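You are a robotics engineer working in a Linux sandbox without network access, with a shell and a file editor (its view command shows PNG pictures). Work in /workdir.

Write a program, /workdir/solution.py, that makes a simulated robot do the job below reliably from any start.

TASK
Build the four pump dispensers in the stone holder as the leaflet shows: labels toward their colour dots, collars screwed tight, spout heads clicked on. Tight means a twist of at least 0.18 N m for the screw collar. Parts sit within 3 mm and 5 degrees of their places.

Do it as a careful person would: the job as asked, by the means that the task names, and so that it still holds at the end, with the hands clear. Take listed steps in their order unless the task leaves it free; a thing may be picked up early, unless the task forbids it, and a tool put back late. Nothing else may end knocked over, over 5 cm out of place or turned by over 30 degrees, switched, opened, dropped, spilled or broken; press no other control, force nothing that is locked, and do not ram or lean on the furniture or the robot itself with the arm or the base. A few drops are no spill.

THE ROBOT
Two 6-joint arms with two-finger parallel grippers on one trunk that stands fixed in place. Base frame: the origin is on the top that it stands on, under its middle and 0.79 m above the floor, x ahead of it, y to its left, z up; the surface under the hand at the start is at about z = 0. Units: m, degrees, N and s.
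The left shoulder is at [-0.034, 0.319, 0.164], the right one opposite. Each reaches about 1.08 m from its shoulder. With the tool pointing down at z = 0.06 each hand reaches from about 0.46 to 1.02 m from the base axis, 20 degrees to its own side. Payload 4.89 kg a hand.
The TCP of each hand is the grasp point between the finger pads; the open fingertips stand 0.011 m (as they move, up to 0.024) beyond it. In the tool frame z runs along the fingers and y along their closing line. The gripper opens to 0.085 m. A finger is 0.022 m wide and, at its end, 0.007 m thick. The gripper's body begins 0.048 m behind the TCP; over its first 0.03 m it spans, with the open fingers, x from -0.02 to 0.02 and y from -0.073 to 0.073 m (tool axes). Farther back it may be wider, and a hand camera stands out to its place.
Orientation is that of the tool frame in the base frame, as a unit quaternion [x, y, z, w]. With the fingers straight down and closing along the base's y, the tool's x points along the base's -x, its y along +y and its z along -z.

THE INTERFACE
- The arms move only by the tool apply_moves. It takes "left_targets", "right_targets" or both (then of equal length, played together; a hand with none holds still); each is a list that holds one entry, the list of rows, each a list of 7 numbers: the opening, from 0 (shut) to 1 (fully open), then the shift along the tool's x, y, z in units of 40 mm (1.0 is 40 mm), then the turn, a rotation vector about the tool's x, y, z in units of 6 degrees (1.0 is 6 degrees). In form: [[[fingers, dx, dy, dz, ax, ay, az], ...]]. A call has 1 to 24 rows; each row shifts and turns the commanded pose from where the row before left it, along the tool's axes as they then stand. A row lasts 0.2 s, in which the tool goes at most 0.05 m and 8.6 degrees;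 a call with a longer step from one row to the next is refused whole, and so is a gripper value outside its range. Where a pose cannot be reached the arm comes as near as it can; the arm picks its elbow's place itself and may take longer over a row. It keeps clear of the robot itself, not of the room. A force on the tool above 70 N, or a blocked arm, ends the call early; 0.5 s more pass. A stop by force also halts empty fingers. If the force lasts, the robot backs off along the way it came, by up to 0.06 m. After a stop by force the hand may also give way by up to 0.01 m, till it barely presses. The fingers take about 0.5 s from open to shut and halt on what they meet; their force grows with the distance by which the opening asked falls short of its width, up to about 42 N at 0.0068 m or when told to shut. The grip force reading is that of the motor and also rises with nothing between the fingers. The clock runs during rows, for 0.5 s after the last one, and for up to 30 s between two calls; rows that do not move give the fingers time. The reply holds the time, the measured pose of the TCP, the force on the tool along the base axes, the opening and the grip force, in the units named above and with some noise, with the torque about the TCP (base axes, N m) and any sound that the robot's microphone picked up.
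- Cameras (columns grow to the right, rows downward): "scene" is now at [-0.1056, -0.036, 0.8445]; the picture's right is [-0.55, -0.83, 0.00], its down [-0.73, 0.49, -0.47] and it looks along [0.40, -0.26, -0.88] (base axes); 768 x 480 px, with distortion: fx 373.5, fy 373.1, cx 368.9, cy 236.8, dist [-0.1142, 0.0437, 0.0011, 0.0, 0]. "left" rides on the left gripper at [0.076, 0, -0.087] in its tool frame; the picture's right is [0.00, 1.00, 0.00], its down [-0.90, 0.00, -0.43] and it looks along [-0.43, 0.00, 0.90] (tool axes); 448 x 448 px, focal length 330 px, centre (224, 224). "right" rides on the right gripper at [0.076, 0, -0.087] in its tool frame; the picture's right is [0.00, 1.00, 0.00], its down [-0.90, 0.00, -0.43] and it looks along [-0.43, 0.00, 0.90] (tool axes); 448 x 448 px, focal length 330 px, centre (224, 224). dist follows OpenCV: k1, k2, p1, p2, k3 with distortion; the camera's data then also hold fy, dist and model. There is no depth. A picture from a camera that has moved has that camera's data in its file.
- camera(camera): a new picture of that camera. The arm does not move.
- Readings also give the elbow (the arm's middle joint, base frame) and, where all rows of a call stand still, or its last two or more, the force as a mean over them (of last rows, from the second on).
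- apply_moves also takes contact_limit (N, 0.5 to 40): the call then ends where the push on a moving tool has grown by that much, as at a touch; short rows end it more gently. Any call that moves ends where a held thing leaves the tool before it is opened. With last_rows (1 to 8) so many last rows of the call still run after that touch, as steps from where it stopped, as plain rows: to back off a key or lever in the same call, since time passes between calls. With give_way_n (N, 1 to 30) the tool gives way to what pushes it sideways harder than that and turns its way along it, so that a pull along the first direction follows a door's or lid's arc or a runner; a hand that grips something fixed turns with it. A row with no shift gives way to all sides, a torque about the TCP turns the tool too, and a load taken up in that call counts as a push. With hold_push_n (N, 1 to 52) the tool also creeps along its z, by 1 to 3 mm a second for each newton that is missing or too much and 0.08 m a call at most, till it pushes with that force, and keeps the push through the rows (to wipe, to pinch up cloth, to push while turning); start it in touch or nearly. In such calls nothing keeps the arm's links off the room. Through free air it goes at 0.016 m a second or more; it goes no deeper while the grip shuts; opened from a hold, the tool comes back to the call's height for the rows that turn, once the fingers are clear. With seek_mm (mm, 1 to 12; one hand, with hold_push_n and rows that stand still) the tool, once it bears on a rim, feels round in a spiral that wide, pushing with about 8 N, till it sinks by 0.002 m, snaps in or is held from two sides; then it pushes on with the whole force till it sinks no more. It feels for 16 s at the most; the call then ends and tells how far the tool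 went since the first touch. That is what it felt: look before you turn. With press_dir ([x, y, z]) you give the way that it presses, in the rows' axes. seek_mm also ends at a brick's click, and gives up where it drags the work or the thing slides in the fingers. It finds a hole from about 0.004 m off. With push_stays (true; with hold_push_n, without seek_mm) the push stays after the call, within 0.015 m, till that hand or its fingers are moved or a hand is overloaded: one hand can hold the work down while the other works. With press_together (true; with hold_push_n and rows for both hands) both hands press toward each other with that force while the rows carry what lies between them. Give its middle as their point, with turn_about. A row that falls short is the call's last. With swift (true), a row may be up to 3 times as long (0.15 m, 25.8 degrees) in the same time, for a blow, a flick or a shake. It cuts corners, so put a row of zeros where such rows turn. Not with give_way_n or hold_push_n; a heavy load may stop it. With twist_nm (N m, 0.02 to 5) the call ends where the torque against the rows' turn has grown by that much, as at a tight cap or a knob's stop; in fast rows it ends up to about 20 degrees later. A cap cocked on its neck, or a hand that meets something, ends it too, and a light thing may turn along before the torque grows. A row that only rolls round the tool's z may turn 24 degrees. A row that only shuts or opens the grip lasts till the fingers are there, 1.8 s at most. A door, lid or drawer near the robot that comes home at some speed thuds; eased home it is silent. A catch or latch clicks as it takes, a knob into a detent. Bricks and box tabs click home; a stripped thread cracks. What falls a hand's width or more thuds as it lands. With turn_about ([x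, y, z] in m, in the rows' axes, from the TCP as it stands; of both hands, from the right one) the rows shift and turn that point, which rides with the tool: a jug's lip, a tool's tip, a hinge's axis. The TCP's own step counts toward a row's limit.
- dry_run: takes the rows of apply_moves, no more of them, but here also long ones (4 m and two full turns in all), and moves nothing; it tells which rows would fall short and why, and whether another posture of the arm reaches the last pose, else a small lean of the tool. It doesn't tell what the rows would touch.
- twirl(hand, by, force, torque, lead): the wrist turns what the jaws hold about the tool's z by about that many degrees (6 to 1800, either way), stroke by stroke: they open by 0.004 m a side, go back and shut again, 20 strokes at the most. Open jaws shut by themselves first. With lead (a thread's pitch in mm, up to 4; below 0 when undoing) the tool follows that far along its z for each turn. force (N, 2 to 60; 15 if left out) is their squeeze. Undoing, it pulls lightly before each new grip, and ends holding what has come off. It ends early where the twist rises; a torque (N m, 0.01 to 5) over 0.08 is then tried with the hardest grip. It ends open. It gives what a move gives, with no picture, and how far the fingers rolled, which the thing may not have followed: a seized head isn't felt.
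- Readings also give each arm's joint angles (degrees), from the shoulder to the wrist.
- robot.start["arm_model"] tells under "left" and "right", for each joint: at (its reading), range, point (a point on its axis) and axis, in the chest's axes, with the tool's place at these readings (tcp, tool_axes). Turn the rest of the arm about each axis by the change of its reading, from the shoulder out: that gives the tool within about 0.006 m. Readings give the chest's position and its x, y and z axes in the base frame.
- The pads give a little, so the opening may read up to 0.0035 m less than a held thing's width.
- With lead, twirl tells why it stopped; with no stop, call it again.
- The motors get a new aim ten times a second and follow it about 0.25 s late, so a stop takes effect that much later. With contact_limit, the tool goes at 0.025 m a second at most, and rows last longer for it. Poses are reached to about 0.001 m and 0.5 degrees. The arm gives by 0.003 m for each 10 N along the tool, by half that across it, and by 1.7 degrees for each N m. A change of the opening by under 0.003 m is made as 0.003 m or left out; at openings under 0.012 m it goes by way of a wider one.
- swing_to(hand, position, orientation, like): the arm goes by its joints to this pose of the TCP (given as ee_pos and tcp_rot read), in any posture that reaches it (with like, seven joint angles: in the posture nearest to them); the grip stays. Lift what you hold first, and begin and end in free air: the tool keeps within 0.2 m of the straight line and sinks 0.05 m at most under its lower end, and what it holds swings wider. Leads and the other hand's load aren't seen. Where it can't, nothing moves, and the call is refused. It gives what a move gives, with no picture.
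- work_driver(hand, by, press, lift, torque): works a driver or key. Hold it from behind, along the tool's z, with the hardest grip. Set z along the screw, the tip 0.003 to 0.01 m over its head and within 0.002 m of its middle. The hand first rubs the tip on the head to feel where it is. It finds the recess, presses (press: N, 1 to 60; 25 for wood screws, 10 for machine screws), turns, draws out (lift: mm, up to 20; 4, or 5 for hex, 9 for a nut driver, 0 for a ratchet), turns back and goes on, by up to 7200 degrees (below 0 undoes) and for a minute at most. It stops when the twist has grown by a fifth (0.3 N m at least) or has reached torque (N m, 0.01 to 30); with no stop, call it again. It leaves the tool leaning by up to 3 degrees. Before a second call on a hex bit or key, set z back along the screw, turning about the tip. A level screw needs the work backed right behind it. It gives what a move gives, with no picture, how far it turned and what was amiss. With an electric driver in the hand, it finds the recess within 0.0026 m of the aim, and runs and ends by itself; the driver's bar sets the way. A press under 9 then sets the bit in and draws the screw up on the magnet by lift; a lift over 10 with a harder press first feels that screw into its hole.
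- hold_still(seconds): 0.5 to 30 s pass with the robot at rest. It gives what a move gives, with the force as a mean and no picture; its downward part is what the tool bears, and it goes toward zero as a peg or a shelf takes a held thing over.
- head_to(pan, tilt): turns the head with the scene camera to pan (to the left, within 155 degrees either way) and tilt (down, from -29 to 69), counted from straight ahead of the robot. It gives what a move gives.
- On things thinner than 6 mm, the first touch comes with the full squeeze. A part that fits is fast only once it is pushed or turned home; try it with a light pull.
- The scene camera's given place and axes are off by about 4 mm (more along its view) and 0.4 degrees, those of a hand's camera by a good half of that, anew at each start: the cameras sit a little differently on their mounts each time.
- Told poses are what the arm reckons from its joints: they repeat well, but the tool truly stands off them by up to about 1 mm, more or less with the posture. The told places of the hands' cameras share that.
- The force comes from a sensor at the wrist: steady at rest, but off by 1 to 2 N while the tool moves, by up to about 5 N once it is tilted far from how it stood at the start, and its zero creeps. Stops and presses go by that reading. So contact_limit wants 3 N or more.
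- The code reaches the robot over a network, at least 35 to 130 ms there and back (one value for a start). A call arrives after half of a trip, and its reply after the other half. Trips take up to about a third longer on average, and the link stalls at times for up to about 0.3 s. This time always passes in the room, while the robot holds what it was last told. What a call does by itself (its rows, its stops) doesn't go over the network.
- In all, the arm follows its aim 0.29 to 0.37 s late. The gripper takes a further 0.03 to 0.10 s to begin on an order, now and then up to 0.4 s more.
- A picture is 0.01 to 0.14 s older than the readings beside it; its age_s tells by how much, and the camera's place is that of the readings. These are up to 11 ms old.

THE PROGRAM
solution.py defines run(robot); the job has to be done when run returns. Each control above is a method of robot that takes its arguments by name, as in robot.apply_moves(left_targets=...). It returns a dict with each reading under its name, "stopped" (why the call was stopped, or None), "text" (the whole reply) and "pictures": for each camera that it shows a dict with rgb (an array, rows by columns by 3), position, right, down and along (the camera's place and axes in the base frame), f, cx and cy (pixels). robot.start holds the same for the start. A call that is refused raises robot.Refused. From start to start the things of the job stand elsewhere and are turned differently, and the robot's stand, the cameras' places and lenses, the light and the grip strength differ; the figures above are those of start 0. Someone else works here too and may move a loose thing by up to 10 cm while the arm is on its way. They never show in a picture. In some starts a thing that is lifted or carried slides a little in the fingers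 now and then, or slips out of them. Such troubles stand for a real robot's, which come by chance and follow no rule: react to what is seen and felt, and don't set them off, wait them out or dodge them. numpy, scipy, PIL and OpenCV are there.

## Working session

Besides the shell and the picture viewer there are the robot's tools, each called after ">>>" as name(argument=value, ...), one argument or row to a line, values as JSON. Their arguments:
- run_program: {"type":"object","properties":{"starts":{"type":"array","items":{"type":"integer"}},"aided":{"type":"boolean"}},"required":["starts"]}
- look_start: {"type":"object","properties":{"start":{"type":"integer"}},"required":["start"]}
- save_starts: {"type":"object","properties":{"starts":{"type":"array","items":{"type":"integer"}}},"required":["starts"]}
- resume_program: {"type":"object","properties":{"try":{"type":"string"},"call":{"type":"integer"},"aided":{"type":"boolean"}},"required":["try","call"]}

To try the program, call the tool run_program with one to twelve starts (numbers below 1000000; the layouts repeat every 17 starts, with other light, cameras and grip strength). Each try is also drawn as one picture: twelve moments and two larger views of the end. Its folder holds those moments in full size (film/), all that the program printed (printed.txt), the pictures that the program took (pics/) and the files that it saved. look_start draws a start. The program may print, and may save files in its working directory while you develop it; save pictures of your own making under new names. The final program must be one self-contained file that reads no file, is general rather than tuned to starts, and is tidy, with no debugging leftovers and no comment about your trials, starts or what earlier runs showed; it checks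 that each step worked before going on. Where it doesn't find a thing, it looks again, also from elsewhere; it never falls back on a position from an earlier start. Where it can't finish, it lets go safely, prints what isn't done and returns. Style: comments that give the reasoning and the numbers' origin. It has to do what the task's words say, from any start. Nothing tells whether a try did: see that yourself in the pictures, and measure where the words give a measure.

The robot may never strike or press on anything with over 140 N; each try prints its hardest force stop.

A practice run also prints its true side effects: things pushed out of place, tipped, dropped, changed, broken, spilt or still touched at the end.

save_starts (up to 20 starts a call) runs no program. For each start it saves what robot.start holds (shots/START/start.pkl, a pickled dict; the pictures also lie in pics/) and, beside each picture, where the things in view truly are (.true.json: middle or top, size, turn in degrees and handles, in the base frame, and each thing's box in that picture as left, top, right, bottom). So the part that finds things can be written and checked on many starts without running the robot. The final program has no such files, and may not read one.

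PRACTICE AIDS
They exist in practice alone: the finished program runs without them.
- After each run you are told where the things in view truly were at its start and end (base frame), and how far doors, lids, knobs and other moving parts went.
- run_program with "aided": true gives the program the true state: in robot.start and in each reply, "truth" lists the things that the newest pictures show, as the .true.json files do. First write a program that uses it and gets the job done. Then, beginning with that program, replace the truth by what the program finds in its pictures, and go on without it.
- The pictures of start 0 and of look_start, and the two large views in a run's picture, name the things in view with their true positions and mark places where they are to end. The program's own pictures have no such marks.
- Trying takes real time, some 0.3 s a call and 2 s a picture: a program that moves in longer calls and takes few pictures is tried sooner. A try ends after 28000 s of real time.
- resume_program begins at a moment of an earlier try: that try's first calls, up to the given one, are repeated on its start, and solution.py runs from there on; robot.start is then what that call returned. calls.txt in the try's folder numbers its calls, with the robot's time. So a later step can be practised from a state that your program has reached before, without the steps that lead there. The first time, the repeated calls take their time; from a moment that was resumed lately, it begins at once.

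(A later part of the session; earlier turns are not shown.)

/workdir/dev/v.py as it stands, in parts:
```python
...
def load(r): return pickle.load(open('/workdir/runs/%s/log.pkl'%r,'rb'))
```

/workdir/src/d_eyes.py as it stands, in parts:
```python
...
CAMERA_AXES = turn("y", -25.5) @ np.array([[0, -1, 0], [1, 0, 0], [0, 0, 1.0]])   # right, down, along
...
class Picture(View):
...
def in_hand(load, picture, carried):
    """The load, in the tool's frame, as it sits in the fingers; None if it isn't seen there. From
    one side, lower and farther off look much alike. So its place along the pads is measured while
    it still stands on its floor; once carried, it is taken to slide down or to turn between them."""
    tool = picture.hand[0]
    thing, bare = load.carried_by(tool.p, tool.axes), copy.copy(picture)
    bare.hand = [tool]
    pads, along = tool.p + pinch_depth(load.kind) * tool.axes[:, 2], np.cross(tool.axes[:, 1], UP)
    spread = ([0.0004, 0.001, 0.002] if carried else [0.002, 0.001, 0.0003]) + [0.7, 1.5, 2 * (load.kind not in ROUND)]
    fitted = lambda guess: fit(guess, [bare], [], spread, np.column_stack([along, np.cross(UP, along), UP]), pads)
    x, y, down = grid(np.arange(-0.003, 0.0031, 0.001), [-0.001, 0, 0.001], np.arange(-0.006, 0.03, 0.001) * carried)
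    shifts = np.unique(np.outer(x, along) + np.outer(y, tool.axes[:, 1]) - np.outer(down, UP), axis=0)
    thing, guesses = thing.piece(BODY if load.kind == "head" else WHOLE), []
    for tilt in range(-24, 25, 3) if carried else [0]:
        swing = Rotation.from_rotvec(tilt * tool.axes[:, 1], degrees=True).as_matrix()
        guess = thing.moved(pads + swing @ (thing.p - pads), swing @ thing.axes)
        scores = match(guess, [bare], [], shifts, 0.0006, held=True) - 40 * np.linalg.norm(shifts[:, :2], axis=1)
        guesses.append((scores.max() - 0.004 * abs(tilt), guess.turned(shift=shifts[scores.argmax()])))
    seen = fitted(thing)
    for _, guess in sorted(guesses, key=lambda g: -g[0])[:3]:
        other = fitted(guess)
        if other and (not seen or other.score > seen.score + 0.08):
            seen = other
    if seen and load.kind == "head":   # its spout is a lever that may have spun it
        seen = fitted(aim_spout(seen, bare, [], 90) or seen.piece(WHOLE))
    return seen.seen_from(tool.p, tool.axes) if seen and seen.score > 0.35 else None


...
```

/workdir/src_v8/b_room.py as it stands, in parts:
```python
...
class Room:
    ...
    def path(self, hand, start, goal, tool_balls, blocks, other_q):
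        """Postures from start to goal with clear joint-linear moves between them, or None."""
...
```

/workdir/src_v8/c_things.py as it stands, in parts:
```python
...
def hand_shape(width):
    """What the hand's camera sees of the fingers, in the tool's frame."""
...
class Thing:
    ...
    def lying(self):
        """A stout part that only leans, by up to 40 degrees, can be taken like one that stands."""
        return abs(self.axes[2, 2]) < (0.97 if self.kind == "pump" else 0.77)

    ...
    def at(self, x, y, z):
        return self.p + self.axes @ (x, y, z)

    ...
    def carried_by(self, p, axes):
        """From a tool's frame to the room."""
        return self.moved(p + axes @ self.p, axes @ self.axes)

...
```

>>> run_program(
  starts=[3,8],
  aided=true,
)

```text
start 3: the program ran to its end; ended at 979 s after 297 calls; force stops 0; side effects: none; picture: runs/038_start3/film.png
truly, at the start (base frame, m): stone holder middle [0.29, -0.13, 0.016], turned -90.0 degrees; square bottle middle [0.411, 0.082, 0.053], turned -89.0 degrees; square bottle middle [0.332, 0.158, 0.053], turned -89.0 degrees; square bottle middle [0.409, 0.16, 0.053], turned -89.0 degrees; square bottle middle [0.334, 0.08, 0.053], turned -89.0 degrees; dip tube pump middle [0.338, -0.393, 0.06], turned -90.0 degrees; dip tube pump middle [0.404, -0.393, 0.06], turned -90.0 degrees; spout head middle [0.254, 0.187, 0.016], turned -142.0 degrees; screw collar middle [0.159, -0.284, 0.009], turned -88.0 degrees; spout head middle [0.228, 0.054, 0.016], turned 116.0 degrees; screw collar middle [0.365, -0.473, 0.009], turned -104.0 degrees; spout head middle [0.174, 0.192, 0.016], turned -149.0 degrees; screw collar middle [0.435, -0.476, 0.009], turned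 96.0 degrees; spout head middle [0.202, -0.14, 0.01], turned 119.0 degrees; bottle cap middle [0.559, -0.143, 0.185], turned -88.0 degrees; bottle cap middle [0.561, -0.024, 0.15], turned -87.0 degrees
truly, at the end (base frame, m): stone holder middle [0.29, -0.13, 0.016], turned -90.0 degrees; square bottle middle [0.411, 0.082, 0.053], turned -89.0 degrees; square bottle middle [0.332, 0.158, 0.053], turned -89.0 degrees; square bottle middle [0.409, 0.16, 0.053], turned -89.0 degrees; square bottle middle [0.334, 0.08, 0.053], turned -89.0 degrees; dip tube pump middle [0.206, -0.393, 0.06], turned -90.0 degrees; dip tube pump middle [0.272, -0.393, 0.06], turned -90.0 degrees; dip tube pump middle [0.338, -0.393, 0.06], turned -90.0 degrees; dip tube pump middle [0.404, -0.393, 0.06], turned -90.0 degrees; screw collar middle [0.219, -0.321, 0.015], turned 140.0 degrees; spout head middle [0.268, 0.16, 0.016], turned -136.0 degrees; screw collar middle [0.159, -0.284, 0.009], turned -88.0 degrees; spout head middle [0.198, 0.095, 0.016], turned -138.0 degrees; screw collar middle [0.365, -0.473, 0.009], turned -104.0 degrees; spout head middle [0.28, -0.098, 0.025], turned -101.0 degrees; screw collar middle [0.435, -0.476, 0.009], turned 96.0 degrees
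truly, parts that move: flip lid turns from 0 (shut) to 150 (open) degrees: -0 at the start, -0 to -0 on the way, -0 at the end
-15.6 150.1] y-170
      #242 t771 apply_moves ['heard: thud']
  TIDY #244 t773 [256.  -16.4 176.8]
Trouble: a head slipped out of the fingers.
  search head pic[67] 10s 
      head [ 181.6 -364.7   12.1] y174 tilt85 sc 0.52
      head [ 449.2 -320.1    3.6] y-158 tilt4 sc 0.49
  EXAMINE #252 t794 head [ 181.6 -364.7   12.1] y174 tilt85 -> False
  EXAMINE #256 t810 head [ 449.2 -320.1    3.6] y-158 tilt4 -> False
  search head pic[67, 72] 21s 
  search head pic[67, 72] 35s 
      head [ 151.9 -376.1   28.7] y-11 tilt99 sc 0.51
      head [ 285.3 -208.3   42.4] y2 tilt85 sc 0.51
      head [248.6 -17.7  42.7] y-25 tilt91 sc 0.49
  EXAMINE #264 t865 head [ 151.9 -376.1   28.7] y-11 tilt99 -> False
  EXAMINE #268 t881 head [ 285.3 -208.3   42.4] y2 tilt85 -> False
    measure pic[77, 78] head [259.1 -20.9  30.4] y-168 -> NONE ERR [ 1.1  0.9 -1.6] -0
  EXAMINE #272 t900 head [248.6 -17.7  42.7] y-25 tilt91 -> head [259.1 -20.9  30.4] y-168 tilt8 fallen True sc 0.74 ERR [-0.2  0.4 -1.5] -0
    TRUE [([268, 160, 16], 0), ([256, -12, 42], 0), ([280, -98, 25], 17)]
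    spots [[204, 87], [160, -17], [399, -32], [204, 132], [249, 87], [414, -77], [160, -212], [414, -122], [189, -47]]
PICK #274 t921 left head [259.1 -20.9  30.4] y-168 tilt8 heading 102 lean 8 cost 25 -> None head [205.   87.3   3. ] y-138 cpu 835 real 1603
    measure pic[80] head moved [-1.7 -0.8  0.1] 0 sc 0.85 ERR [-1.  -0.  -1.5] -0
    feel #277 t930 False off [0.5 0.5 0.2] f [-0.3  0.8  0.6] w 36.4
    measure pic[80, 81] head moved [0.1 1.  0.4] -0 sc 0.82 ERR [-0.8  0.4 -0.5] -1
    feel #280 t934 False off [-0.5 -0.1 -0.3] f [0.2 0.7 0.6] w 36.4
    feel #282 t936 False off [0.  0.  0.9] f [-0.2  0.9  0.4] w 36.4
    in_hand pic82 moved [ 0.  -0.6  0.1] turn [ 0.3 -1.6 -0.6] sc 0.78 ERR [ 0.1  0.2 -0.6] 0
    feel #288 t949 True off [-0.6  0.6 16.9] f [0.1 0.6 1.1] w 20.1
    measure pic[83, 84] head moved [1.1 0.9 1.8] 1 sc 0.88 ERR [-0.1  0.5  0. ] 1
  EXAMINE #294 t958 head [204.4  87.8   4.9] y-138 -> head [204.6  88.1   6. ] y-137 fallen False sc 0.85 ERR [-0.1  0.5  0. ] 1
DRILL head ok #294 t958 cpu 851 real 1643
Not done: no bottle in place 1; no pump in place 1; no collar in place 1; no head in place 1; no bottle in place 2; no pump in place 2; no collar in place 2; no head in place 2; no bottle in place 3; no pump in place 3; no collar in place 3; no head in place 3; no bottle in place 4; no pump in place 4; no collar in place 4; no head in place 4.
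END #297 t979 cpu 851 real 1653

start 8: the program ran to its end; ended at 688 s after 266 calls; force stops 0; side effects: none; picture: runs/038_start8/film.png
truly, at the start (base frame, m): stone holder middle [0.333, -0.136, 0.016], turned -62.0 degrees; square bottle middle [0.416, 0.093, 0.053], turned -88.0 degrees; square bottle middle [0.337, 0.168, 0.053], turned -88.0 degrees; square bottle middle [0.414, 0.171, 0.053], turned -88.0 degrees; square bottle middle [0.339, 0.09, 0.053], turned -88.0 degrees; dip tube pump middle [0.339, -0.391, 0.06], turned -88.0 degrees; dip tube pump middle [0.405, -0.389, 0.06], turned -88.0 degrees; spout head middle [0.266, 0.14, 0.016], turned 95.0 degrees; screw collar middle [0.296, -0.349, 0.015], turned 102.0 degrees; spout head middle [0.188, 0.037, 0.01], turned -167.0 degrees; screw collar middle [0.338, -0.484, 0.009], turned -95.0 degrees; spout head middle [0.178, 0.138, 0.016], turned -20.0 degrees; screw collar middle [0.392, -0.482, 0.009], turned -140.0 degrees; spout head middle [0.196, -0.19, 0.01], turned 154.0 degrees; bottle cap middle [0.559, -0.143, 0.185], turned -88.0 degrees; bottle cap middle [0.561, -0.024, 0.15], turned -87.0 degrees
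truly, at the end (base frame, m): stone holder middle [0.333, -0.136, 0.016], turned -62.0 degrees; square bottle middle [0.416, 0.093, 0.053], turned -88.0 degrees; square bottle middle [0.337, 0.168, 0.053], turned -88.0 degrees; square bottle middle [0.414, 0.171, 0.053], turned -88.0 degrees; square bottle middle [0.339, 0.09, 0.053], turned -88.0 degrees; dip tube pump middle [0.207, -0.395, 0.06], turned -88.0 degrees; dip tube pump middle [0.273, -0.393, 0.06], turned -88.0 degrees; dip tube pump middle [0.339, -0.391, 0.06], turned -88.0 degrees; dip tube pump middle [0.405, -0.389, 0.06], turned -88.0 degrees; screw collar middle [0.185, -0.348, 0.015], turned -30.0 degrees; spout head middle [0.245, -0.082, 0.01], turned 15.0 degrees; screw collar middle [0.296, -0.349, 0.015], turned 102.0 degrees; spout head middle [0.188, 0.037, 0.01], turned -167.0 degrees; screw collar middle [0.338, -0.484, 0.009], turned -95.0 degrees; spout head middle [0.412, 0.023, 0.008], turned -67.0 degrees; screw collar middle [0.392, -0.482, 0.009], turned -140.0 degrees
truly, parts that move: flip lid turns from 0 (shut) to 150 (open) degrees: -0 at the start, -0 to -0 on the way, -0 at the end
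1] w 36.7
    measure pic[51, 52] head moved [ 0.3 -0.   0. ] -1 sc 0.74 ERR [-0.4  0.7  0. ] -1
    feel #222 t573 False off [ 0.4 -0.1  0.6] f [-0.8  0.1  0.5] w 36.7
    feel #224 t576 False off [ 0.6 -0.2  0.5] f [-0.1  0.8  0.6] w 36.7
    in_hand pic53 moved [-0.6 -1.3 -0. ] turn [-0.1 -0.1 -2.5] sc 0.70 ERR [-1.1  0.1 -1.1] 0 truetilt 1
DROP #228 t582 head [260.1  35.3 180.2] y-36
      #229 t583 apply_moves ['heard: thud']
  TIDY #231 t585 [261.   36.4 207.7]
Trouble: a head slipped out of the fingers.
  search head pic[54] 9s 
      head [416.1  36.7  13.1] y-158 tilt92 sc 0.81
  EXAMINE #239 t604 head [416.1  36.7  13.1] y-158 tilt92 -> head [417.   36.3  11.8] y-158 tilt91 fallen True sc 0.76 ERR [-0.6  0.6  0.9] -4 truetilt 90
    TRUE [([245, -82, 10], 180), ([188, 37, 10], 0), ([412, 23, 8], 90), ([246, -239, 10], 0)]
  TIDY #239 t604 [415.5  30.1 141. ]
Trouble: drill: no spot plan.
DRILL head FAILED #240 t622 cpu 227 real 898
PICK #240 t622 left head [ 247.7 -228.2    0. ] y-8 heading 82 lean 0 cost 3 -> 2 head [ 348.7 -165.5  122.5] y-62 cpu 228 real 898
    measure pic[57] head moved [-0.2 -0.2  0. ] -1 sc 0.83 (no truth)
    feel #243 t632 False off [ 0.1  0.5 -1.3] f [-0.4  1.2  0.7] w 36.4
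    measure pic[57, 58] head moved [0.2 0.2 0. ] -1 sc 0.73 ERR [ 0.   0.9 -0. ] 0
    feel #246 t635 False off [-0.   0.3  0.1] f [-0.2  0.3  0.6] w 36.4
    feel #247 t637 False off [ 0.5  0.  -0.3] f [-0.2  0.5  0.3] w 36.4
    in_hand pic59 moved [-0.2  0.3 -0.2] turn [0.1 1.7 0.1] sc 0.77 ERR [ 0.3  0.9 -0.3] 0
DROP #251 t642 head [ 274.4 -213.7  136. ] y-23
  TIDY #254 t646 [ 275.8 -214.2  164. ]
Trouble: a head slipped out of the fingers.
  search head pic[60] 11s 
      head [ 274.6 -184.1   13. ] y43 tilt90 sc 0.82
  EXAMINE #262 t666 head [ 274.6 -184.1   13. ] y43 tilt90 -> head [ 273.8 -183.7   10.3] y40 tilt90 fallen True sc 0.82 ERR [0.1 0.3 1.1] 1 truetilt 90
    TRUE [([245, -82, 10], 180), ([188, 37, 10], 0), ([412, 23, 8], 90), ([275, -170, 8], 90)]
  TIDY #262 t666 [ 291.3 -180.1  141.1]
Trouble: drill: no spot plan.
DRILL head FAILED #263 t682 cpu 255 real 974
Not done: no bottle in place 1; no pump in place 1; no collar in place 1; no head in place 1; no bottle in place 2; no pump in place 2; no collar in place 2; no head in place 2; no bottle in place 3; no pump in place 3; no collar in place 3; no head in place 3; no bottle in place 4; no pump in place 4; no collar in place 4; no head in place 4.
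END #266 t688 cpu 255 real 979
```

```bash
cd /workdir; sed -n '/^PICK/,$p' runs/038_start8/printed.txt | grep -v "^    feel.*False" | cut -c1-190 | head -120
```

```text
PICK #17 t61 left head [ 191.2 -197.6   -0.7] y154 heading 424 lean 0 cost 3 -> 2 head [ 348.7 -165.5  122.5] y-62 cpu 44 real 84
    measure pic[7] head moved [-0.1 -0.7  0.7] 1 sc 0.81 ERR [-0.7  0.7  0. ] 1
    measure pic[7, 8] head moved [0.3 0.2 0. ] 0 sc 0.72 ERR [-0.4  0.9  0. ] 1
    in_hand pic9 moved [ 0.  -0.1 -0.2] turn [0.6 0.7 0.4] sc 0.70 ERR [-0.1  0.2 -0.1] 0 truetilt 1
DROP #29 t86 head [ 292.6 -182.2  148.5] y-114
      #30 t87 apply_moves ['heard: thud']
  TIDY #32 t89 [ 293.  -182.5  176. ]
Trouble: a head slipped out of the fingers.
  search head pic[10] 8s 
      head [ 249. -228.    4.] y-9 tilt9 sc 0.76
    measure pic[11, 12] head moved [-0.8  0.4 -0.3] 1 sc 0.86 ERR [ 0.3  0.9 -0. ] 2
  EXAMINE #40 t107 head [ 249. -228.    4.] y-9 tilt9 -> head [ 247.7 -228.2    0. ] y-8 fallen False sc 0.78 ERR [ 0.3  0.9 -0. ] 2
    TRUE [([266, 140, 16], 0), ([188, 37, 10], 0), ([178, 138, 16], 0), ([246, -239, 10], 0)]
DRILL head ok #40 t107 cpu 69 real 150
PICK #40 t107 left head [254.9 139.8   6.6] y95 heading 185 lean 0 cost 3 -> 1 head [ 317.2 -105.2  122.5] y-62 cpu 70 real 150
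    measure pic[13] head moved [ 0.1 -0.  -0.6] -0 sc 0.80 ERR [-1.   0.6  0. ] -0
    measure pic[13, 14] head moved [-0.5 -0.4  0. ] 1 sc 0.65 ERR [-1.5  0.3  0. ] 1
    in_hand pic15 moved [ 0.7 -0.   0. ] turn [-0.   2.1 -0.8] sc 0.70 ERR [-0.6  0.3 -1.5] 0 truetilt 1
DROP #51 t144 head [296.8  42.4 160. ] y27
      #52 t145 apply_moves ['heard: thud']
  TIDY #54 t147 [296.8  43.9 187.8]
Trouble: a head slipped out of the fingers.
  search head pic[16] 11s 
      head [211.4   7.4  12.5] y-36 tilt90 sc 0.80
  EXAMINE #62 t168 head [211.4   7.4  12.5] y-36 tilt90 -> head [211.3   7.1   9.8] y-35 tilt88 fallen True sc 0.72 ERR [-0.2  0.3 -0.1] -9 truetilt 90
    TRUE [([214, -7, 8], 90), ([188, 37, 10], 0), ([178, 138, 16], 0), ([246, -239, 10], 0)]
    spots [[160, -153], [160, -108], [160, -198], [204, -153], [249, 101], [399, -3], [249, 161], [414, -48], [204, -108], [189, -228], [249, -168], [160, -63]]
PICK #65 t191 left head [211.3   7.1   9.8] y-35 tilt88 heading 145 lean 0 cost 1 -> None head [ 155.8 -144.7   12.9] y-65 tilt90 cpu 103 real 235
    measure pic[20] head moved [-0.3  0.1 -0.3] 5 sc 0.79 ERR [ 0.7  0.6 -0.1] -8 truetilt 90
    measure pic[20, 21] head moved [0.3 0.1 0.1] -3 sc 0.77 ERR [ 0.3  0.6 -0.4] 4 truetilt 90
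    feel #73 t208 True off [ 0.6 -0.3  4.3] f [-0.2 -0.4  1.2] w 36.0
    in_hand pic22 moved [-2.   1.   0.2] turn [ 0.   2.8 -2.8] sc 0.65 ERR [-1.2  1.5  1.5] 21 truetilt 90
    feel #80 t222 True off [ 0.7  0.2 14.1] f [-0.1  0.   1.4] w 18.4
  QUARTER #80 t222
    in_hand pic23 moved [-0.3  1.1  0. ] turn [-0.   0.3 -0.1] sc 0.54 ERR [-0.9  2.9  3.1] 2 truetilt 90
    feel #88 t236 True off [ 0.3 -0.4 15.5] f [-0.5 -0.2  0.5] w 18.4
  TIDY #92 t242 [ 158.2 -136.9   31.9]
Trouble: the fingers did not close on a head.
  search head pic[24] 11s 
      head [ 162.8 -157.6   12.4] y-115 tilt92 sc 0.69
  EXAMINE #99 t265 head [ 162.8 -157.6   12.4] y-115 tilt92 -> head [ 164.  -158.1   10.6] y-119 tilt92 fallen True sc 0.86 ERR [-0.5  1.9  1.3] 23 truetilt 90
    TRUE [([151, -164, 8], 90), ([188, 37, 10], 0), ([178, 138, 16], 0)]
    spots [[399, -3], [249, 86], [249, 131], [204, -108], [175, -243], [160, -63], [414, -48], [234, -153], [160, -108], [160, -18], [264, 176]]
PICK #101 t281 left head [ 164.  -158.1   10.6] y-119 tilt92 heading 61 lean 0 cost 2 -> None head [241.2 136.   12.9] y-29 tilt90 cpu 132 real 379
    measure pic[28] head moved [ 0.4 -0.6 -0.6] -1 sc 0.75 ERR [-0.1  1.4  0.1] 0 truetilt 90
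    measure pic[28, 29] head moved [-0.4  0.  -0.7] 0 sc 0.83 ERR [-0.5  1.5 -0.4] 6 truetilt 90
    in_hand pic30 moved [-0.4 -0.9  0. ] turn [ 0.  -0.1  0.4] sc 0.64 ERR [-1.1 -0.4 -0.3] 6 truetilt 90
    feel #115 t314 True off [ 0.5 -0.  16.6] f [-0.6  0.4  1.3] w 19.2
  QUARTER #115 t314
    in_hand pic31 NONE ERR [-4.7  2.9 -1.1] -6 truetilt 91
    feel #123 t330 True off [-0.  -0.4 16.5] f [-0.6  0.1 -0.1] w 19.2
    in_hand pic32 moved [5.6 0.9 0.3] turn [ 0.5 -0.7  0.3] sc 0.45 ERR [-0.8  0.3  0. ] -12 truetilt 90
    feel #131 t349 True off [ 0.5 -0.5 17.5] f [-0.5  1.1  1.6] w 19.2
  EXAMINE #137 t359 head [256.4 130.7  25.7] y45 tilt179 -> head [255.2 131.4  27.4] y34 tilt176 fallen True sc 0.74 ERR [-0.5  0.9  0.9] -3 truetilt 180
    spots [[160, -123], [160, -168], [160, -213], [204, -153], [399, -3], [414, -48], [160, -78], [204, -108], [249, -168], [189, -243], [160, -18]]
PICK #139 t374 left head [255.2 131.4  27.4] y34 tilt176 heading 124 lean -8 cost 6 -> None head [ 160.  -123.8   23. ] y19 tilt180 cpu 154 real 517
    measure pic[36] head moved [-0.8  0.4  0.1] 3 sc 0.82 ERR [-0.9  1.3  0.8] -0 truetilt 180
    measure pic[36, 37] head moved [ 0.2 -0.4 -0.6] 1 sc 0.69 ERR [-0.4  0.7 -0.1] 1 truetilt 180
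    in_hand pic38 moved [ 0.1 -0.4 -0.1] turn [0.5 2.3 2.3] sc 0.68 ERR [-0.4  0.9  0. ] -1 truetilt 180
    feel #153 t408 True off [-0.7  0.2 12.7] f [-0.8  0.5  0.8] w 19.9
  QUARTER #153 t408
    in_hand pic39 moved [-0.2  0.8  0.2] turn [ 0.  -2.8 -0.8] sc 0.68 ERR [-0.2  1.   0.4] 1 truetilt 180
    feel #161 t423 True off [-0.2 -0.8 12.3] f [-0.9  1.3  1.4] w 19.9
    in_hand pic40 moved [ 0.3  0.7 -0.7] turn [0.5 2.3 0.3] sc 0.60 ERR [-0.5  1.7  0. ] 5 truetilt 179
    feel #169 t441 True off [ 0.6  0.2 12.1] f [-0.5  0.3  1.9] w 19.2
  QUARTER #169 t441
    in_hand pic41 moved [-1.   0.6  0.2] turn [ 9.  -0.8  1.4] sc 0.79 ERR [ 0.2  0.1 -0.1] -1 truetilt 91
    feel #178 t458 True off [ 0.5  0.3 11.4] f [-0.1  0.2  1.9] w 19.6
    in_hand pic42 moved [ 0.5 -2.3  0.2] turn [ 1.4  1.1 -2.3] sc 0.84 ERR [-0.2 -0.6 -0.5] 1 truetilt 89
    feel #186 t476 True off [ 0.7 -0.3 10.7] f [-0.1 -0.1  2.4] w 19.6
    measure pic[43, 44] head moved [ 0.9  0.7 -0.5] -1 sc 0.78 ERR [-0.1  0.9  0. ] 0
  EXAMINE #192 t486 head [ 160.3 -124.6   -1.2] y44 -> head [ 160.  -123.8    0. ] y43 fallen False sc 0.78 ERR [-0.1  0.9  0. ] 0
DRILL head ok #192 t486 cpu 171 real 699
PICK #192 t486 left head [ 160.  -123.8    0. ] y43 heading 133 lean 0 cost 2 -> 3 head [ 380.2 -225.7  122.5] y-62 cpu 172 real 700
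    measure pic[45] head moved [ 0.1 -0.1  0. ] 0 sc 0.89 ERR [0.  0.8 0. ] 0
    measure pic[45, 46] head moved [-0.3 -0.1  0. ] -0 sc 0.77 ERR [-0.3  0.7 -0. ] 0
    in_hand pic47 moved [-0.9  0.5 -0.1] turn [-0.2  0.3 -0.3] sc 0.69 ERR [-0.8  1.3  0.8] 0
DROP #204 t522 head [ 247.5 -178.1  146.6] y-0
      #205 t523 apply_moves ['heard: thud']
  TIDY #207 t525 [ 247.8 -179.2  173.1]
Trouble: a head slipped out of the fingers.
  search head pic[48] 12s 
      head [247.5 -91.9  25.1] y14 tilt178 sc 0.77
      head [  94.  -542.7   14.1] y151 tilt94 sc 0.51
  EXAMINE #215 t546 head [247.5 -91.9  25.1] y14 tilt178 -> head [246.8 -91.1  20.4] y13 tilt177 fallen True sc 0.72 ERR [0.1 0.5 0.2] -2 truetilt 180
    TRUE [([245, -82, 10], 180), ([188, 37, 10], 0), ([178, 138, 16], 0), ([246, -239, 10], 0)]
  TIDY #215 t546 [256.  -87.9 142.6]
Trouble: drill: no spot plan.
DRILL head FAILED #216 t559 cpu 198 real 796
PICK #216 t559 left head [181.1 148.8   5.3] y-20 heading 70 lean 0 cost 3 -> 2 head [ 348.7 -165.5  122.5] y-62 cpu 198 real 796
    measure pic[51] head moved [-0.3 -0.7  0.7] 0 sc 0.81 ERR [-0.5  0.7  0. ] 0
    measure pic[51, 52] head moved [ 0.3 -0.   0. ] -1 sc 0.74 ERR [-0.4  0.7  0. ] -1
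    in_hand pic53 moved [-0.6 -1.3 -0. ] turn [-0.1 -0.1 -2.5] sc 0.70 ERR [-1.1  0.1 -1.1] 0 truetilt 1
DROP #228 t582 head [260.1  35.3 180.2] y-36
      #229 t583 apply_moves ['heard: thud']
  TIDY #231 t585 [261.   36.4 207.7]
Trouble: a head slipped out of the fingers.
  search head pic[54] 9s 
      head [416.1  36.7  13.1] y-158 tilt92 sc 0.81
  EXAMINE #239 t604 head [416.1  36.7  13.1] y-158 tilt92 -> head [417.   36.3  11.8] y-158 tilt91 fallen True sc 0.76 ERR [-0.6  0.6  0.9] -4 truetilt 90
    TRUE [([245, -82, 10], 180), ([188, 37, 10], 0), ([412, 23, 8], 90), ([246, -239, 10], 0)]
  TIDY #239 t604 [415.5  30.1 141. ]
Trouble: drill: no spot plan.
DRILL head FAILED #240 t622 cpu 227 real 898
PICK #240 t622 left head [ 247.7 -228.2    0. ] y-8 heading 82 lean 0 cost 3 -> 2 head [ 348.7 -165.5  122.5] y-62 cpu 228 real 898
    measure pic[57] head moved [-0.2 -0.2  0. ] -1 sc 0.83 (no truth)
    measure pic[57, 58] head moved [0.2 0.2 0. ] -1 sc 0.73 ERR [ 0.   0.9 -0. ] 0
    in_hand pic59 moved [-0.2  0.3 -0.2] turn [0.1 1.7 0.1] sc 0.77 ERR [ 0.3  0.9 -0.3] 0
DROP #251 t642 head [ 274.4 -213.7  136. ] y-23
  TIDY #254 t646 [ 275.8 -214.2  164. ]
Trouble: a head slipped out of the fingers.
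  search head pic[60] 11s 
      head [ 274.6 -184.1   13. ] y43 tilt90 sc 0.82
  EXAMINE #262 t666 head [ 274.6 -184.1   13. ] y43 tilt90 -> head [ 273.8 -183.7   10.3] y40 tilt90 fallen True sc 0.82 ERR [0.1 0.3 1.1] 1 truetilt 90
    TRUE [([245, -82, 10], 180), ([188, 37, 10], 0), ([412, 23, 8], 90), ([275, -170, 8], 90)]
  TIDY #262 t666 [ 291.3 -180.1  141.1]
Trouble: drill: no spot plan.
DRILL head FAILED #263 t682 cpu 255 real 974
Not done: no bottle in place 1; no pump in place 1; no collar in place 1; no head in place 1; no bottle in place 2; no pump in place 2; no collar in place 2; no head in place 2; no bottle in
END #266 t688 cpu 255 real 979
```

```bash
cd /workdir; sed -n '/^PICK/,$p' runs/038_start3/printed.txt | grep -v "^    feel.*False" | cut -c1-190 | head -120
```

```text
PICK #17 t59 left head [259.2 179.6   4.6] y-141 heading 129 lean 0 cost 2 -> 2 head [ 288.9 -163.4  122.5] y-90 cpu 44 real 83
    measure pic[7] head moved [ 0.2 -0.3  1.4] -0 sc 0.89 ERR [-0.9  0.1  0. ] 1
    measure pic[7, 8] head moved [ 0.2 -0.1  0. ] -0 sc 0.72 ERR [-0.7 -0.   0. ] 1
    in_hand pic9 moved [-0.3  0.2 -0.2] turn [ 0.6  1.5 -0.5] sc 0.74 ERR [-1.  -0.1  0.1] 0 truetilt 1
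DROP #29 t82 head [272.8 155.1 141.7] y-136
      #30 t83 apply_moves ['heard: thud']
  TIDY #32 t85 [273.6 154.3 169. ]
Trouble: a head slipped out of the fingers.
  search head pic[10] 11s 
      head [274.1 152.7   4.5] y-136 tilt2 sc 0.76
    measure pic[11, 12] head moved [0.6 0.6 1. ] 1 sc 0.88 ERR [-0.1  0.   0. ] 1
  EXAMINE #40 t106 head [274.1 152.7   4.5] y-136 tilt2 -> head [274.9 152.9   6. ] y-135 fallen False sc 0.87 ERR [-0.1  0.   0. ] 1
    TRUE [([268, 160, 16], 0), ([228, 54, 16], 0), ([174, 192, 16], 0), ([202, -140, 10], 0)]
DRILL head ok #40 t106 cpu 74 real 153
PICK #40 t106 left head [ 192.3 -144.3   -0.2] y120 heading 390 lean 0 cost 3 -> 0 head [288.8 -27.4 122.5] y-90 cpu 74 real 154
    measure pic[13] head moved [1.1 0.5 0.2] 0 sc 0.87 ERR [ 0.   1.2 -0. ] 1
    measure pic[13, 14] head moved [ 0.  -0.2  0. ] -0 sc 0.84 ERR [ 0.1  0.9 -0. ] 0
    in_hand pic15 moved [ 0.7  0.6 -0.2] turn [-0.5  1.5  0.1] sc 0.86 ERR [0.5 0.5 0.1] 0 truetilt 1
DROP #52 t142 head [ 203.1 -134.2  131.8] y131 tilt2
      #53 t143 apply_moves ['heard: thud']
  TIDY #55 t145 [ 202.2 -134.8  158.8]
Trouble: a head slipped out of the fingers.
  search head pic[16] 10s 
      head [ 191.  -191.1   10.9] y141 tilt86 sc 0.84
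      head [-76.9 -43.1  12. ] y64 tilt86 sc 0.64
  EXAMINE #63 t165 head [ 191.  -191.1   10.9] y141 tilt86 -> head [ 190.6 -192.3   10. ] y143 tilt90 fallen True sc 0.84 ERR [-0.3 -0.  -0.1] -1 truetilt 90
    TRUE [([268, 160, 16], 0), ([228, 54, 16], 0), ([174, 192, 16], 0), ([177, -194, 8], 90)]
    spots [[160, -17], [399, -32], [175, -107], [204, 117], [414, -137], [414, -92]]
PICK #65 t180 left head [ 190.6 -192.3   10. ] y143 tilt90 heading 143 lean 0 cost 1 -> None head [163.9 -27.   12.9] y113 tilt90 cpu 102 real 226
    measure pic[20] head moved [0.1 0.7 0.1] -0 sc 0.79 ERR [-0.2  0.6  0.4] -7 truetilt 90
    measure pic[20, 21] head moved [-0.2 -0.3  0.5] 1 sc 0.76 ERR [-0.3  0.3  0.1] -2 truetilt 90
    in_hand pic22 moved [-0.1 -0.1  0.2] turn [2.9 0.1 0.8] sc 0.74 ERR [-0.9  0.8 -0.3] -4 truetilt 90
    feel #79 t210 True off [ 1.2  0.5 12. ] f [-0.1 -0.3  0.9] w 19.6
  QUARTER #79 t210
    in_hand pic23 moved [-2.4  3.2 -0.2] turn [1.8 3.1 6.5] sc 0.83 ERR [-1.6 -0.6  1.7] 12 truetilt 86
    feel #87 t228 True off [-0.3  0.4 12.3] f [-0.1 -2.8 -1.2] w 18.9
  EXAMINE #93 t237 head [158.4 -14.5  20.8] y126 tilt176 -> head [158.5 -12.   21.5] y133 tilt169 fallen True sc 0.75 ERR [-0.2  1.   1.3] -6 truetilt 180
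    spots [[160, -137], [414, -77], [204, 117], [414, -122], [399, -2], [175, -182], [189, -107], [189, -227]]
PICK #95 t255 left head [158.5 -12.   21.5] y133 tilt169 heading 403 lean 0 cost 3 -> None head [ 160.  -137.7   23. ] y-152 tilt180 cpu 120 real 334
    measure pic[27] head moved [1.4 0.2 0.3] 4 sc 0.82 ERR [0.7 1.4 1.7] -2 truetilt 180
    measure pic[27, 28] head moved [-0.  -0.1 -0.4] 1 sc 0.72 ERR [0.5 1.5 1.2] -1 truetilt 180
    in_hand pic29 moved [-0.   0.1  0.2] turn [ 0.1 -2.3 -2. ] sc 0.62 ERR [0.2 1.3 2. ] -0 truetilt 180
    feel #109 t289 True off [-0.1  0.4 13.8] f [-0.2  0.2  1.1] w 20.1
  QUARTER #109 t289
    in_hand pic30 moved [ 0.6 -1.4  0. ] turn [ 0.1  0.6 -0.1] sc 0.63 ERR [ 0.3 -0.4  1.6] 0 truetilt 180
    feel #117 t308 True off [ 0.5 -0.7 12.4] f [ 0.  -2.9 -0.5] w 20.1
  QUARTER #117 t308
    in_hand pic31 moved [ 0.2 -3.7 -0.5] turn [ 8.9 -1.5 -0.8] sc 0.70 ERR [-0.2  0.4  0.1] 2 truetilt 88
    feel #126 t327 True off [ 0.4 -0.5 12.1] f [-0.2 -0.1  1.6] w 19.6
    in_hand pic32 moved [-0.1 -0.5  0. ] turn [ 1.1 -0.4  2.4] sc 0.78 ERR [-0.3  0.6 -0.2] -0 truetilt 89
    feel #134 t346 True off [ 0.6 -0.5 11.4] f [-0.2 -2.8 -0.6] w 19.6
    measure pic[33, 34] head moved [ 0.6 -0.5 -0.3] 1 sc 0.88 ERR [-0.5  0.7  0. ] 0
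  EXAMINE #140 t354 head [ 163.  -145.    -0.4] y176 -> head [ 162.8 -145.2    0. ] y176 fallen False sc 0.92 ERR [-0.5  0.7  0. ] 0
DRILL head ok #140 t354 cpu 136 real 489
PICK #140 t354 left head [177.7 182.8   6.3] y-149 heading 121 lean 15 cost 13 -> 2 head [ 288.9 -163.4  122.5] y-90 cpu 136 real 489
    measure pic[35] head moved [ 0.5  0.4 -0.3] 1 sc 0.86 ERR [-1.  -0.3  0. ] 1
    measure pic[35, 36] head moved [0.1 0.2 0. ] -0 sc 0.84 ERR [-0.9 -0.1 -0. ] 1
    in_hand pic37 moved [-0.4  0.3 -0.1] turn [ 0.1  1.7 -0.5] sc 0.76 ERR [-0.3  0.9  0.2] -0
DROP #152 t390 head [220.  103.2 158.9] y-133
      #153 t391 apply_moves ['heard: thud']
  TIDY #155 t394 [222.6 100.1 188.2]
Trouble: a head slipped out of the fingers.
  search head pic[38] 12s 
      head [223.2 100.7   4.3] y-132 tilt2 sc 0.73
      head [ 209.8 -130.7   14.3] y169 tilt101 sc 0.61
      head [205.3 -91.4  13.3] y41 tilt91 sc 0.51
    measure pic[39, 40] head moved [0.1 0.5 1.1] 0 sc 0.85 ERR [-0.3  0.9  0. ] 1
  EXAMINE #163 t415 head [223.2 100.7   4.3] y-132 tilt2 -> head [223.4 100.5   6. ] y-130 fallen False sc 0.85 ERR [-0.3  0.9  0. ] 1
    TRUE [([268, 160, 16], 0), ([228, 54, 16], 0), ([216, 106, 16], 0), ([164, -136, 10], 0)]
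DRILL head ok #163 t415 cpu 168 real 583
PICK #163 t415 left head [223.4 100.5   6. ] y-130 heading 140 lean 0 cost 1 -> 3 head [ 288.9 -231.4  122.5] y-90 cpu 169 real 583
    measure pic[41] head moved [-0.4 -0.2  0. ] -1 sc 0.85 ERR [-0.6  0.9  0. ] -0
    measure pic[41, 42] head moved [-0.1 -0.1  0. ] 0 sc 0.74 ERR [-0.6  0.8  0. ] 0
    in_hand pic43 moved [-0.1 -0.  -0.2] turn [ 0.3  1.1 -1.7] sc 0.71 ERR [-0.5  0.7 -0.1] 1
DROP #174 t454 head [ 289.5 -100.9  176.8] y-105
      #175 t456 apply_moves ['heard: thud']
  TIDY #177 t458 [ 289.  -100.7  203.3]
Trouble: a head slipped out of the fingers.
  search head pic[44] 11s 
      head [437.5  58.7  14.5] y-81 tilt99 sc 0.49
      head [ 517.7 -386.    12.7] y22 tilt90 sc 0.49
  EXAMINE #185 t479 head [437.5  58.7  14.5] y-81 tilt99 -> False
  EXAMINE #185 t479 head [ 517.7 -386.    12.7] y22 tilt90 -> False
  search head pic[44, 47] 23s 
      head [ 533.4 -528.6   13.1] y-148 tilt89 sc 0.54
      head [ 521.5 -401.8    3.8] y171 tilt3 sc 0.50
  EXAMINE #187 t503 head [ 533.4 -528.6   13.1] y-148 tilt89 -> False
  EXAMINE #187 t503 head [ 521.5 -401.8    3.8] y171 tilt3 -> False
  search head pic[44, 47] 37s 
  search head pic[48, 49, 50, 51, 52, 53] 74s 
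      head [211.9 364.5  11.6] y-176 tilt86 sc 0.49
  EXAMINE #207 t610 head [211.9 364.5  11.6] y-176 tilt86 -> False
  search head pic[48, 49, 50, 51, 52, 53] 156s 
    TRUE [([268, 160, 16], 0), ([228, 54, 16], 0), ([280, -98, 25], 17)]
  search head pic[56, 57, 58, 59, 60, 61] 79s 
      head [440.5  57.3  13.7] y-83 tilt94 sc 0.55
  EXAMINE #228 t717 head [440.5  57.3  13.7] y-83 tilt94 -> False
  search head pic[56, 57, 58, 59, 60, 61] 117s 
    TRUE [([268, 160, 16], 0), ([228, 54, 16], 0), ([280, -98, 25], 17)]
  TIDY #228 t717 [425.5  19.9 137.1]
Trouble: drill: not found.
DRILL head FAILED #229 t748 cpu 708 real 1381
PICK #229 t748 left head [217.8  50.3   5.7] y116 heading 386 lean 0 cost 3 -> 1 head [288.9 -95.4 122.5] y-90 cpu 709 real 1381
    measure pic[64] head moved [1.3 0.2 0.3] 0 sc 0.90 ERR [0.  0.9 0. ] 0
    measure pic[64, 65] head moved [ 0. -0.  0.] -0 sc 0.83 ERR [0.1 0.8 0. ] 0
    in_hand pic66 moved [ 0.4  0.4 -0.2] turn [ 0.2  1.2 -1.5] sc 0.84 ERR [-0.1  1.1 -0.7] -0
DROP #241 t770 head [255.8 -15.6 150.1] y-170
      #242 t771 apply_moves ['heard: thud']
  TIDY #244 t773 [256.  -16.4 176.8]
Trouble: a head slipped out of the fingers.
  search head pic[67] 10s 
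      head [ 181.6 -364.7   12.1] y174 tilt85 sc 0.52
      head [ 449.2 -320.1    3.6] y-158 tilt4 sc 0.49
  EXAMINE #252 t794 head [ 181.6 -364.7   12.1] y174 tilt85 -> False
  EXAMINE #256 t810 head [ 449.2 -320.1    3.6] y-158 tilt4 -> False
  search head pic[67, 72] 21s 
  search head pic[67, 72] 35s 
      head [ 151.9 -376.1   28.7] y-11 tilt99 sc 0.51
      head [ 285.3 -208.3   42.4] y2 tilt85 sc 0.51
      head [248.6 -17.7  42.7] y-25 tilt91 sc 0.49
```

```bash
cd /workdir; export OMP_NUM_THREADS=1 OPENBLAS_NUM_THREADS=1; cat > dev/lyingheads.py <<'EOF'
import pickle,glob,numpy as np,os
out=[]
for f in sorted(glob.glob('/workdir/runs/0[23]*/log.pkl')):
    try: L=pickle.load(open(f,'rb'))
    except Exception as e: print(f,e); continue
    for n,d in enumerate(L):
        l=d.get('load')
        if not l or l['kind']!='head' or 'mount' not in d: continue
        ax=d['axes']@l['axes']; 
        if ax[2,2]>0.9: continue
        c=d['tcp']+d['axes']@(l['p']+l['axes']@[0,-0.01,0.01])
        T=[x for x in d['truth'] if x['name']=='spout head' and np.linalg.norm(np.array(x['centre'])-c)<0.02]
        if not T: continue
        d=dict(d,run=f.split('/')[-2],n=n,true=T[0]); d.pop('things'); out.append(d)
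print(len(out)); pickle.dump(out,open('/workdir/tmp/lying.pkl','wb'))
EOF
python3 dev/lyingheads.py; mkdir -p /tmp/old; cat src_v7/[a-f]_*.py > /tmp/old/oldsol.py; cat src/[a-f]_*.py > /tmp/old/newsol.py
cat > dev/lyingtest.py <<'EOF'
import sys,pickle,numpy as np
sys.path.insert(0,'/tmp/old')
import importlib
np.set_printoptions(precision=1,suppress=True,linewidth=200)
D=pickle.load(open('/workdir/tmp/lying.pkl','rb'))
def test(S,d):
    l=d['load']; t=S.Thing('head',l['p'],axes=l['axes']); t.fallen=True
    told=np.column_stack([d[n] for n in('right','down','along')]); axes=S.Rotation.from_matrix(told@S.CAMERA_AXES.T).as_matrix()
    hand=S.Thing('hand',d['tcp'],axes=axes); hand.shape=S.hand_shape(d['width'])
    pic=S.Picture(d,d['tcp']+axes@d['mount'][0],axes@d['mount'][1],[hand,t.carried_by(d['tcp'],axes)])
    r=S.in_hand(t,pic,d['tag']!='close_on'); w=(r or t).carried_by(d['tcp'],axes)
    return np.linalg.norm(w.at(0,-0.01,0.01)-d['true']['centre'])*1e3, r.score if r else 0
mods=[importlib.import_module(m) for m in sys.argv[1:]]
R=np.array([[test(S,d) for S in mods] for d in D])
for d,r in zip(D,R):
    if np.ptp(r[:,0])>0.8 or r[:,0].max()>3.5: print(d['run'],d['n'],d['tag'],d['true']['tilt'],' | '.join('%.1f %.2f'%tuple(x) for x in r))
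print(R[:,:,0].mean(0),np.percentile(R[:,:,0],[50,90],axis=0),(R[:,:,1]==0).sum(0))
EOF
python3 dev/lyingtest.py oldsol newsol
```

```text
73
029_start1 28 close_on 179 3.8 0.61 | 3.8 0.63
029_start1 29 close_on 180 4.3 0.47 | 3.9 0.48
029_start1 30 close_on 89 4.7 0.41 | 4.7 0.40
029_start15 16 close_on 34 4.4 0.80 | 4.4 0.81
032_start1 16 close_on 90 2.9 0.77 | 1.8 0.74
032_start1 18 close_on 91 1.7 0.36 | 4.8 0.00
032_start1 125 close_on 91 12.1 0.55 | 9.3 0.50
032_start1 143 close_on 89 3.0 0.51 | 4.8 0.68
034_start16 133 close_on 179 4.4 0.56 | 2.4 0.51
034_start16 134 close_on 87 3.6 0.36 | 3.6 0.39
034_start16 135 close_on 88 1.6 0.60 | 3.6 0.51
034_start16 147 close_on 90 2.5 0.67 | 6.8 0.60
034_start16 154 close_on 88 3.0 0.63 | 8.7 0.60
034_start16 162 close_on 178 3.7 0.59 | 1.1 0.47
034_start16 163 close_on 90 3.6 0.71 | 3.4 0.77
034_start16 164 close_on 90 5.8 0.61 | 5.8 0.59
034_start3 133 close_on 90 6.9 0.00 | 6.9 0.00
034_start3 134 close_on 90 5.1 0.40 | 9.4 0.37
038_start3 23 close_on 86 3.4 0.85 | 2.4 0.83
038_start8 23 close_on 90 4.1 0.57 | 4.3 0.54
038_start8 31 close_on 91 5.6 0.00 | 5.6 0.00
038_start8 32 close_on 90 6.0 0.35 | 0.9 0.45
[2.4 2.5] [[1.8 1.8]
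 [4.4 4.8]] [2 3]
```

```bash
cd /workdir; export OMP_NUM_THREADS=1 OPENBLAS_NUM_THREADS=1; sed 's/aim_spout(seen, bare, \[\], 90)/aim_spout(seen, bare, [], 54)/' /tmp/old/newsol.py > /tmp/old/n54.py; sed 's/aim_spout(seen, bare, \[\], 90)/aim_spout(seen, bare, [], 30)/' /tmp/old/newsol.py > /tmp/old/n30.py; python3 dev/lyingtest.py oldsol newsol n54 n30
```

```text
029_start1 28 close_on 179 3.8 0.61 | 3.8 0.63 | 3.8 0.63 | 3.8 0.63
029_start1 29 close_on 180 4.3 0.47 | 3.9 0.48 | 3.9 0.48 | 3.9 0.48
029_start1 30 close_on 89 4.7 0.41 | 4.7 0.40 | 4.7 0.40 | 4.7 0.40
029_start15 16 close_on 34 4.4 0.80 | 4.4 0.81 | 4.4 0.81 | 4.4 0.81
032_start1 16 close_on 90 2.9 0.77 | 1.8 0.74 | 1.8 0.74 | 1.8 0.74
032_start1 18 close_on 91 1.7 0.36 | 4.8 0.00 | 4.8 0.00 | 4.8 0.00
032_start1 125 close_on 91 12.1 0.55 | 9.3 0.50 | 9.3 0.50 | 9.3 0.50
032_start1 143 close_on 89 3.0 0.51 | 4.8 0.68 | 4.8 0.68 | 4.8 0.68
034_start16 133 close_on 179 4.4 0.56 | 2.4 0.51 | 2.4 0.51 | 2.4 0.51
034_start16 134 close_on 87 3.6 0.36 | 3.6 0.39 | 3.6 0.39 | 3.6 0.39
034_start16 135 close_on 88 1.6 0.60 | 3.6 0.51 | 3.6 0.51 | 3.6 0.51
034_start16 147 close_on 90 2.5 0.67 | 6.8 0.60 | 5.5 0.58 | 5.4 0.58
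034_start16 154 close_on 88 3.0 0.63 | 8.7 0.60 | 8.7 0.60 | 8.7 0.60
034_start16 162 close_on 178 3.7 0.59 | 1.1 0.47 | 1.1 0.47 | 1.1 0.47
034_start16 163 close_on 90 3.6 0.71 | 3.4 0.77 | 3.4 0.77 | 3.4 0.77
034_start16 164 close_on 90 5.8 0.61 | 5.8 0.59 | 5.8 0.59 | 5.8 0.59
034_start3 133 close_on 90 6.9 0.00 | 6.9 0.00 | 6.9 0.00 | 6.9 0.00
034_start3 134 close_on 90 5.1 0.40 | 9.4 0.37 | 9.4 0.37 | 9.4 0.37
038_start3 23 close_on 86 3.4 0.85 | 2.4 0.83 | 2.4 0.83 | 2.4 0.83
038_start8 23 close_on 90 4.1 0.57 | 4.3 0.54 | 4.3 0.54 | 4.3 0.54
038_start8 31 close_on 91 5.6 0.00 | 5.6 0.00 | 5.6 0.00 | 5.6 0.00
038_start8 32 close_on 90 6.0 0.35 | 0.9 0.45 | 0.9 0.45 | 0.9 0.45
[2.4 2.5 2.5 2.5] [[1.8 1.8 1.8 1.8]
 [4.4 4.8 4.8 4.8]] [2 3 3 3]
```

```bash
cd /workdir; export OMP_NUM_THREADS=1 OPENBLAS_NUM_THREADS=1; sed 's/thing.piece(BODY if load.kind == "head" else WHOLE)/thing.piece(BODY if load.kind == "head" and not thing.lying else WHOLE)/' /tmp/old/n54.py > /tmp/old/nw.py; sed 's/if seen and load.kind == "head":   # its/if seen and load.kind == "head" and not thing.lying:   # its/' /tmp/old/nw.py > /tmp/old/nw2.py; python3 dev/lyingtest.py oldsol n54 nw nw2
```

```text
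029_start1 28 close_on 179 3.8 0.61 | 3.8 0.63 | 3.8 0.63 | 3.8 0.63
029_start1 29 close_on 180 4.3 0.47 | 3.9 0.48 | 3.9 0.48 | 3.9 0.48
029_start1 30 close_on 89 4.7 0.41 | 4.7 0.40 | 4.8 0.39 | 4.9 0.00
029_start15 16 close_on 34 4.4 0.80 | 4.4 0.81 | 4.4 0.81 | 4.4 0.81
032_start1 16 close_on 90 2.9 0.77 | 1.8 0.74 | 1.5 0.73 | 1.3 0.62
032_start1 18 close_on 91 1.7 0.36 | 4.8 0.00 | 4.8 0.00 | 4.8 0.00
032_start1 27 close_on 89 0.3 0.61 | 0.4 0.61 | 0.4 0.61 | 1.2 0.41
032_start1 82 close_on 89 0.5 0.65 | 0.5 0.65 | 3.5 0.00 | 3.5 0.00
032_start1 125 close_on 91 12.1 0.55 | 9.3 0.50 | 9.0 0.48 | 9.0 0.50
032_start1 134 close_on 90 3.2 0.48 | 3.4 0.40 | 3.4 0.40 | 3.6 0.40
032_start1 142 close_on 90 1.2 0.71 | 1.2 0.73 | 1.2 0.73 | 2.3 0.43
032_start1 143 close_on 89 3.0 0.51 | 4.8 0.68 | 5.0 0.66 | 3.0 0.51
034_start16 133 close_on 179 4.4 0.56 | 2.4 0.51 | 2.4 0.51 | 2.4 0.51
034_start16 134 close_on 87 3.6 0.36 | 3.6 0.39 | 3.5 0.40 | 3.6 0.36
034_start16 135 close_on 88 1.6 0.60 | 3.6 0.51 | 3.8 0.53 | 3.9 0.49
034_start16 147 close_on 90 2.5 0.67 | 5.5 0.58 | 5.4 0.61 | 2.5 0.67
034_start16 154 close_on 88 3.0 0.63 | 8.7 0.60 | 8.7 0.61 | 4.6 0.55
034_start16 162 close_on 178 3.7 0.59 | 1.1 0.47 | 1.1 0.47 | 1.1 0.47
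034_start16 163 close_on 90 3.6 0.71 | 3.4 0.77 | 3.4 0.79 | 3.5 0.55
034_start16 164 close_on 90 5.8 0.61 | 5.8 0.59 | 5.9 0.59 | 5.8 0.61
034_start3 133 close_on 90 6.9 0.00 | 6.9 0.00 | 6.9 0.00 | 6.9 0.00
034_start3 134 close_on 90 5.1 0.40 | 9.4 0.37 | 6.7 0.00 | 6.7 0.00
034_start3 142 close_on 90 0.8 0.59 | 0.7 0.65 | 0.7 0.66 | 1.8 0.43
038_start3 23 close_on 86 3.4 0.85 | 2.4 0.83 | 4.3 0.69 | 1.4 0.60
038_start3 31 close_on 88 0.5 0.69 | 0.5 0.70 | 2.8 0.44 | 4.2 0.00
038_start8 23 close_on 90 4.1 0.57 | 4.3 0.54 | 3.0 0.47 | 4.1 0.57
038_start8 31 close_on 91 5.6 0.00 | 5.6 0.00 | 5.6 0.00 | 5.6 0.00
038_start8 32 close_on 90 6.0 0.35 | 0.9 0.45 | 6.2 0.38 | 6.0 0.35
038_start8 41 close_on 91 0.3 0.78 | 0.3 0.79 | 0.3 0.79 | 1.1 0.46
[2.4 2.5 2.6 2.5] [[1.8 1.8 2.  2. ]
 [4.4 4.8 5.3 4.8]] [2 3 5 7]
```

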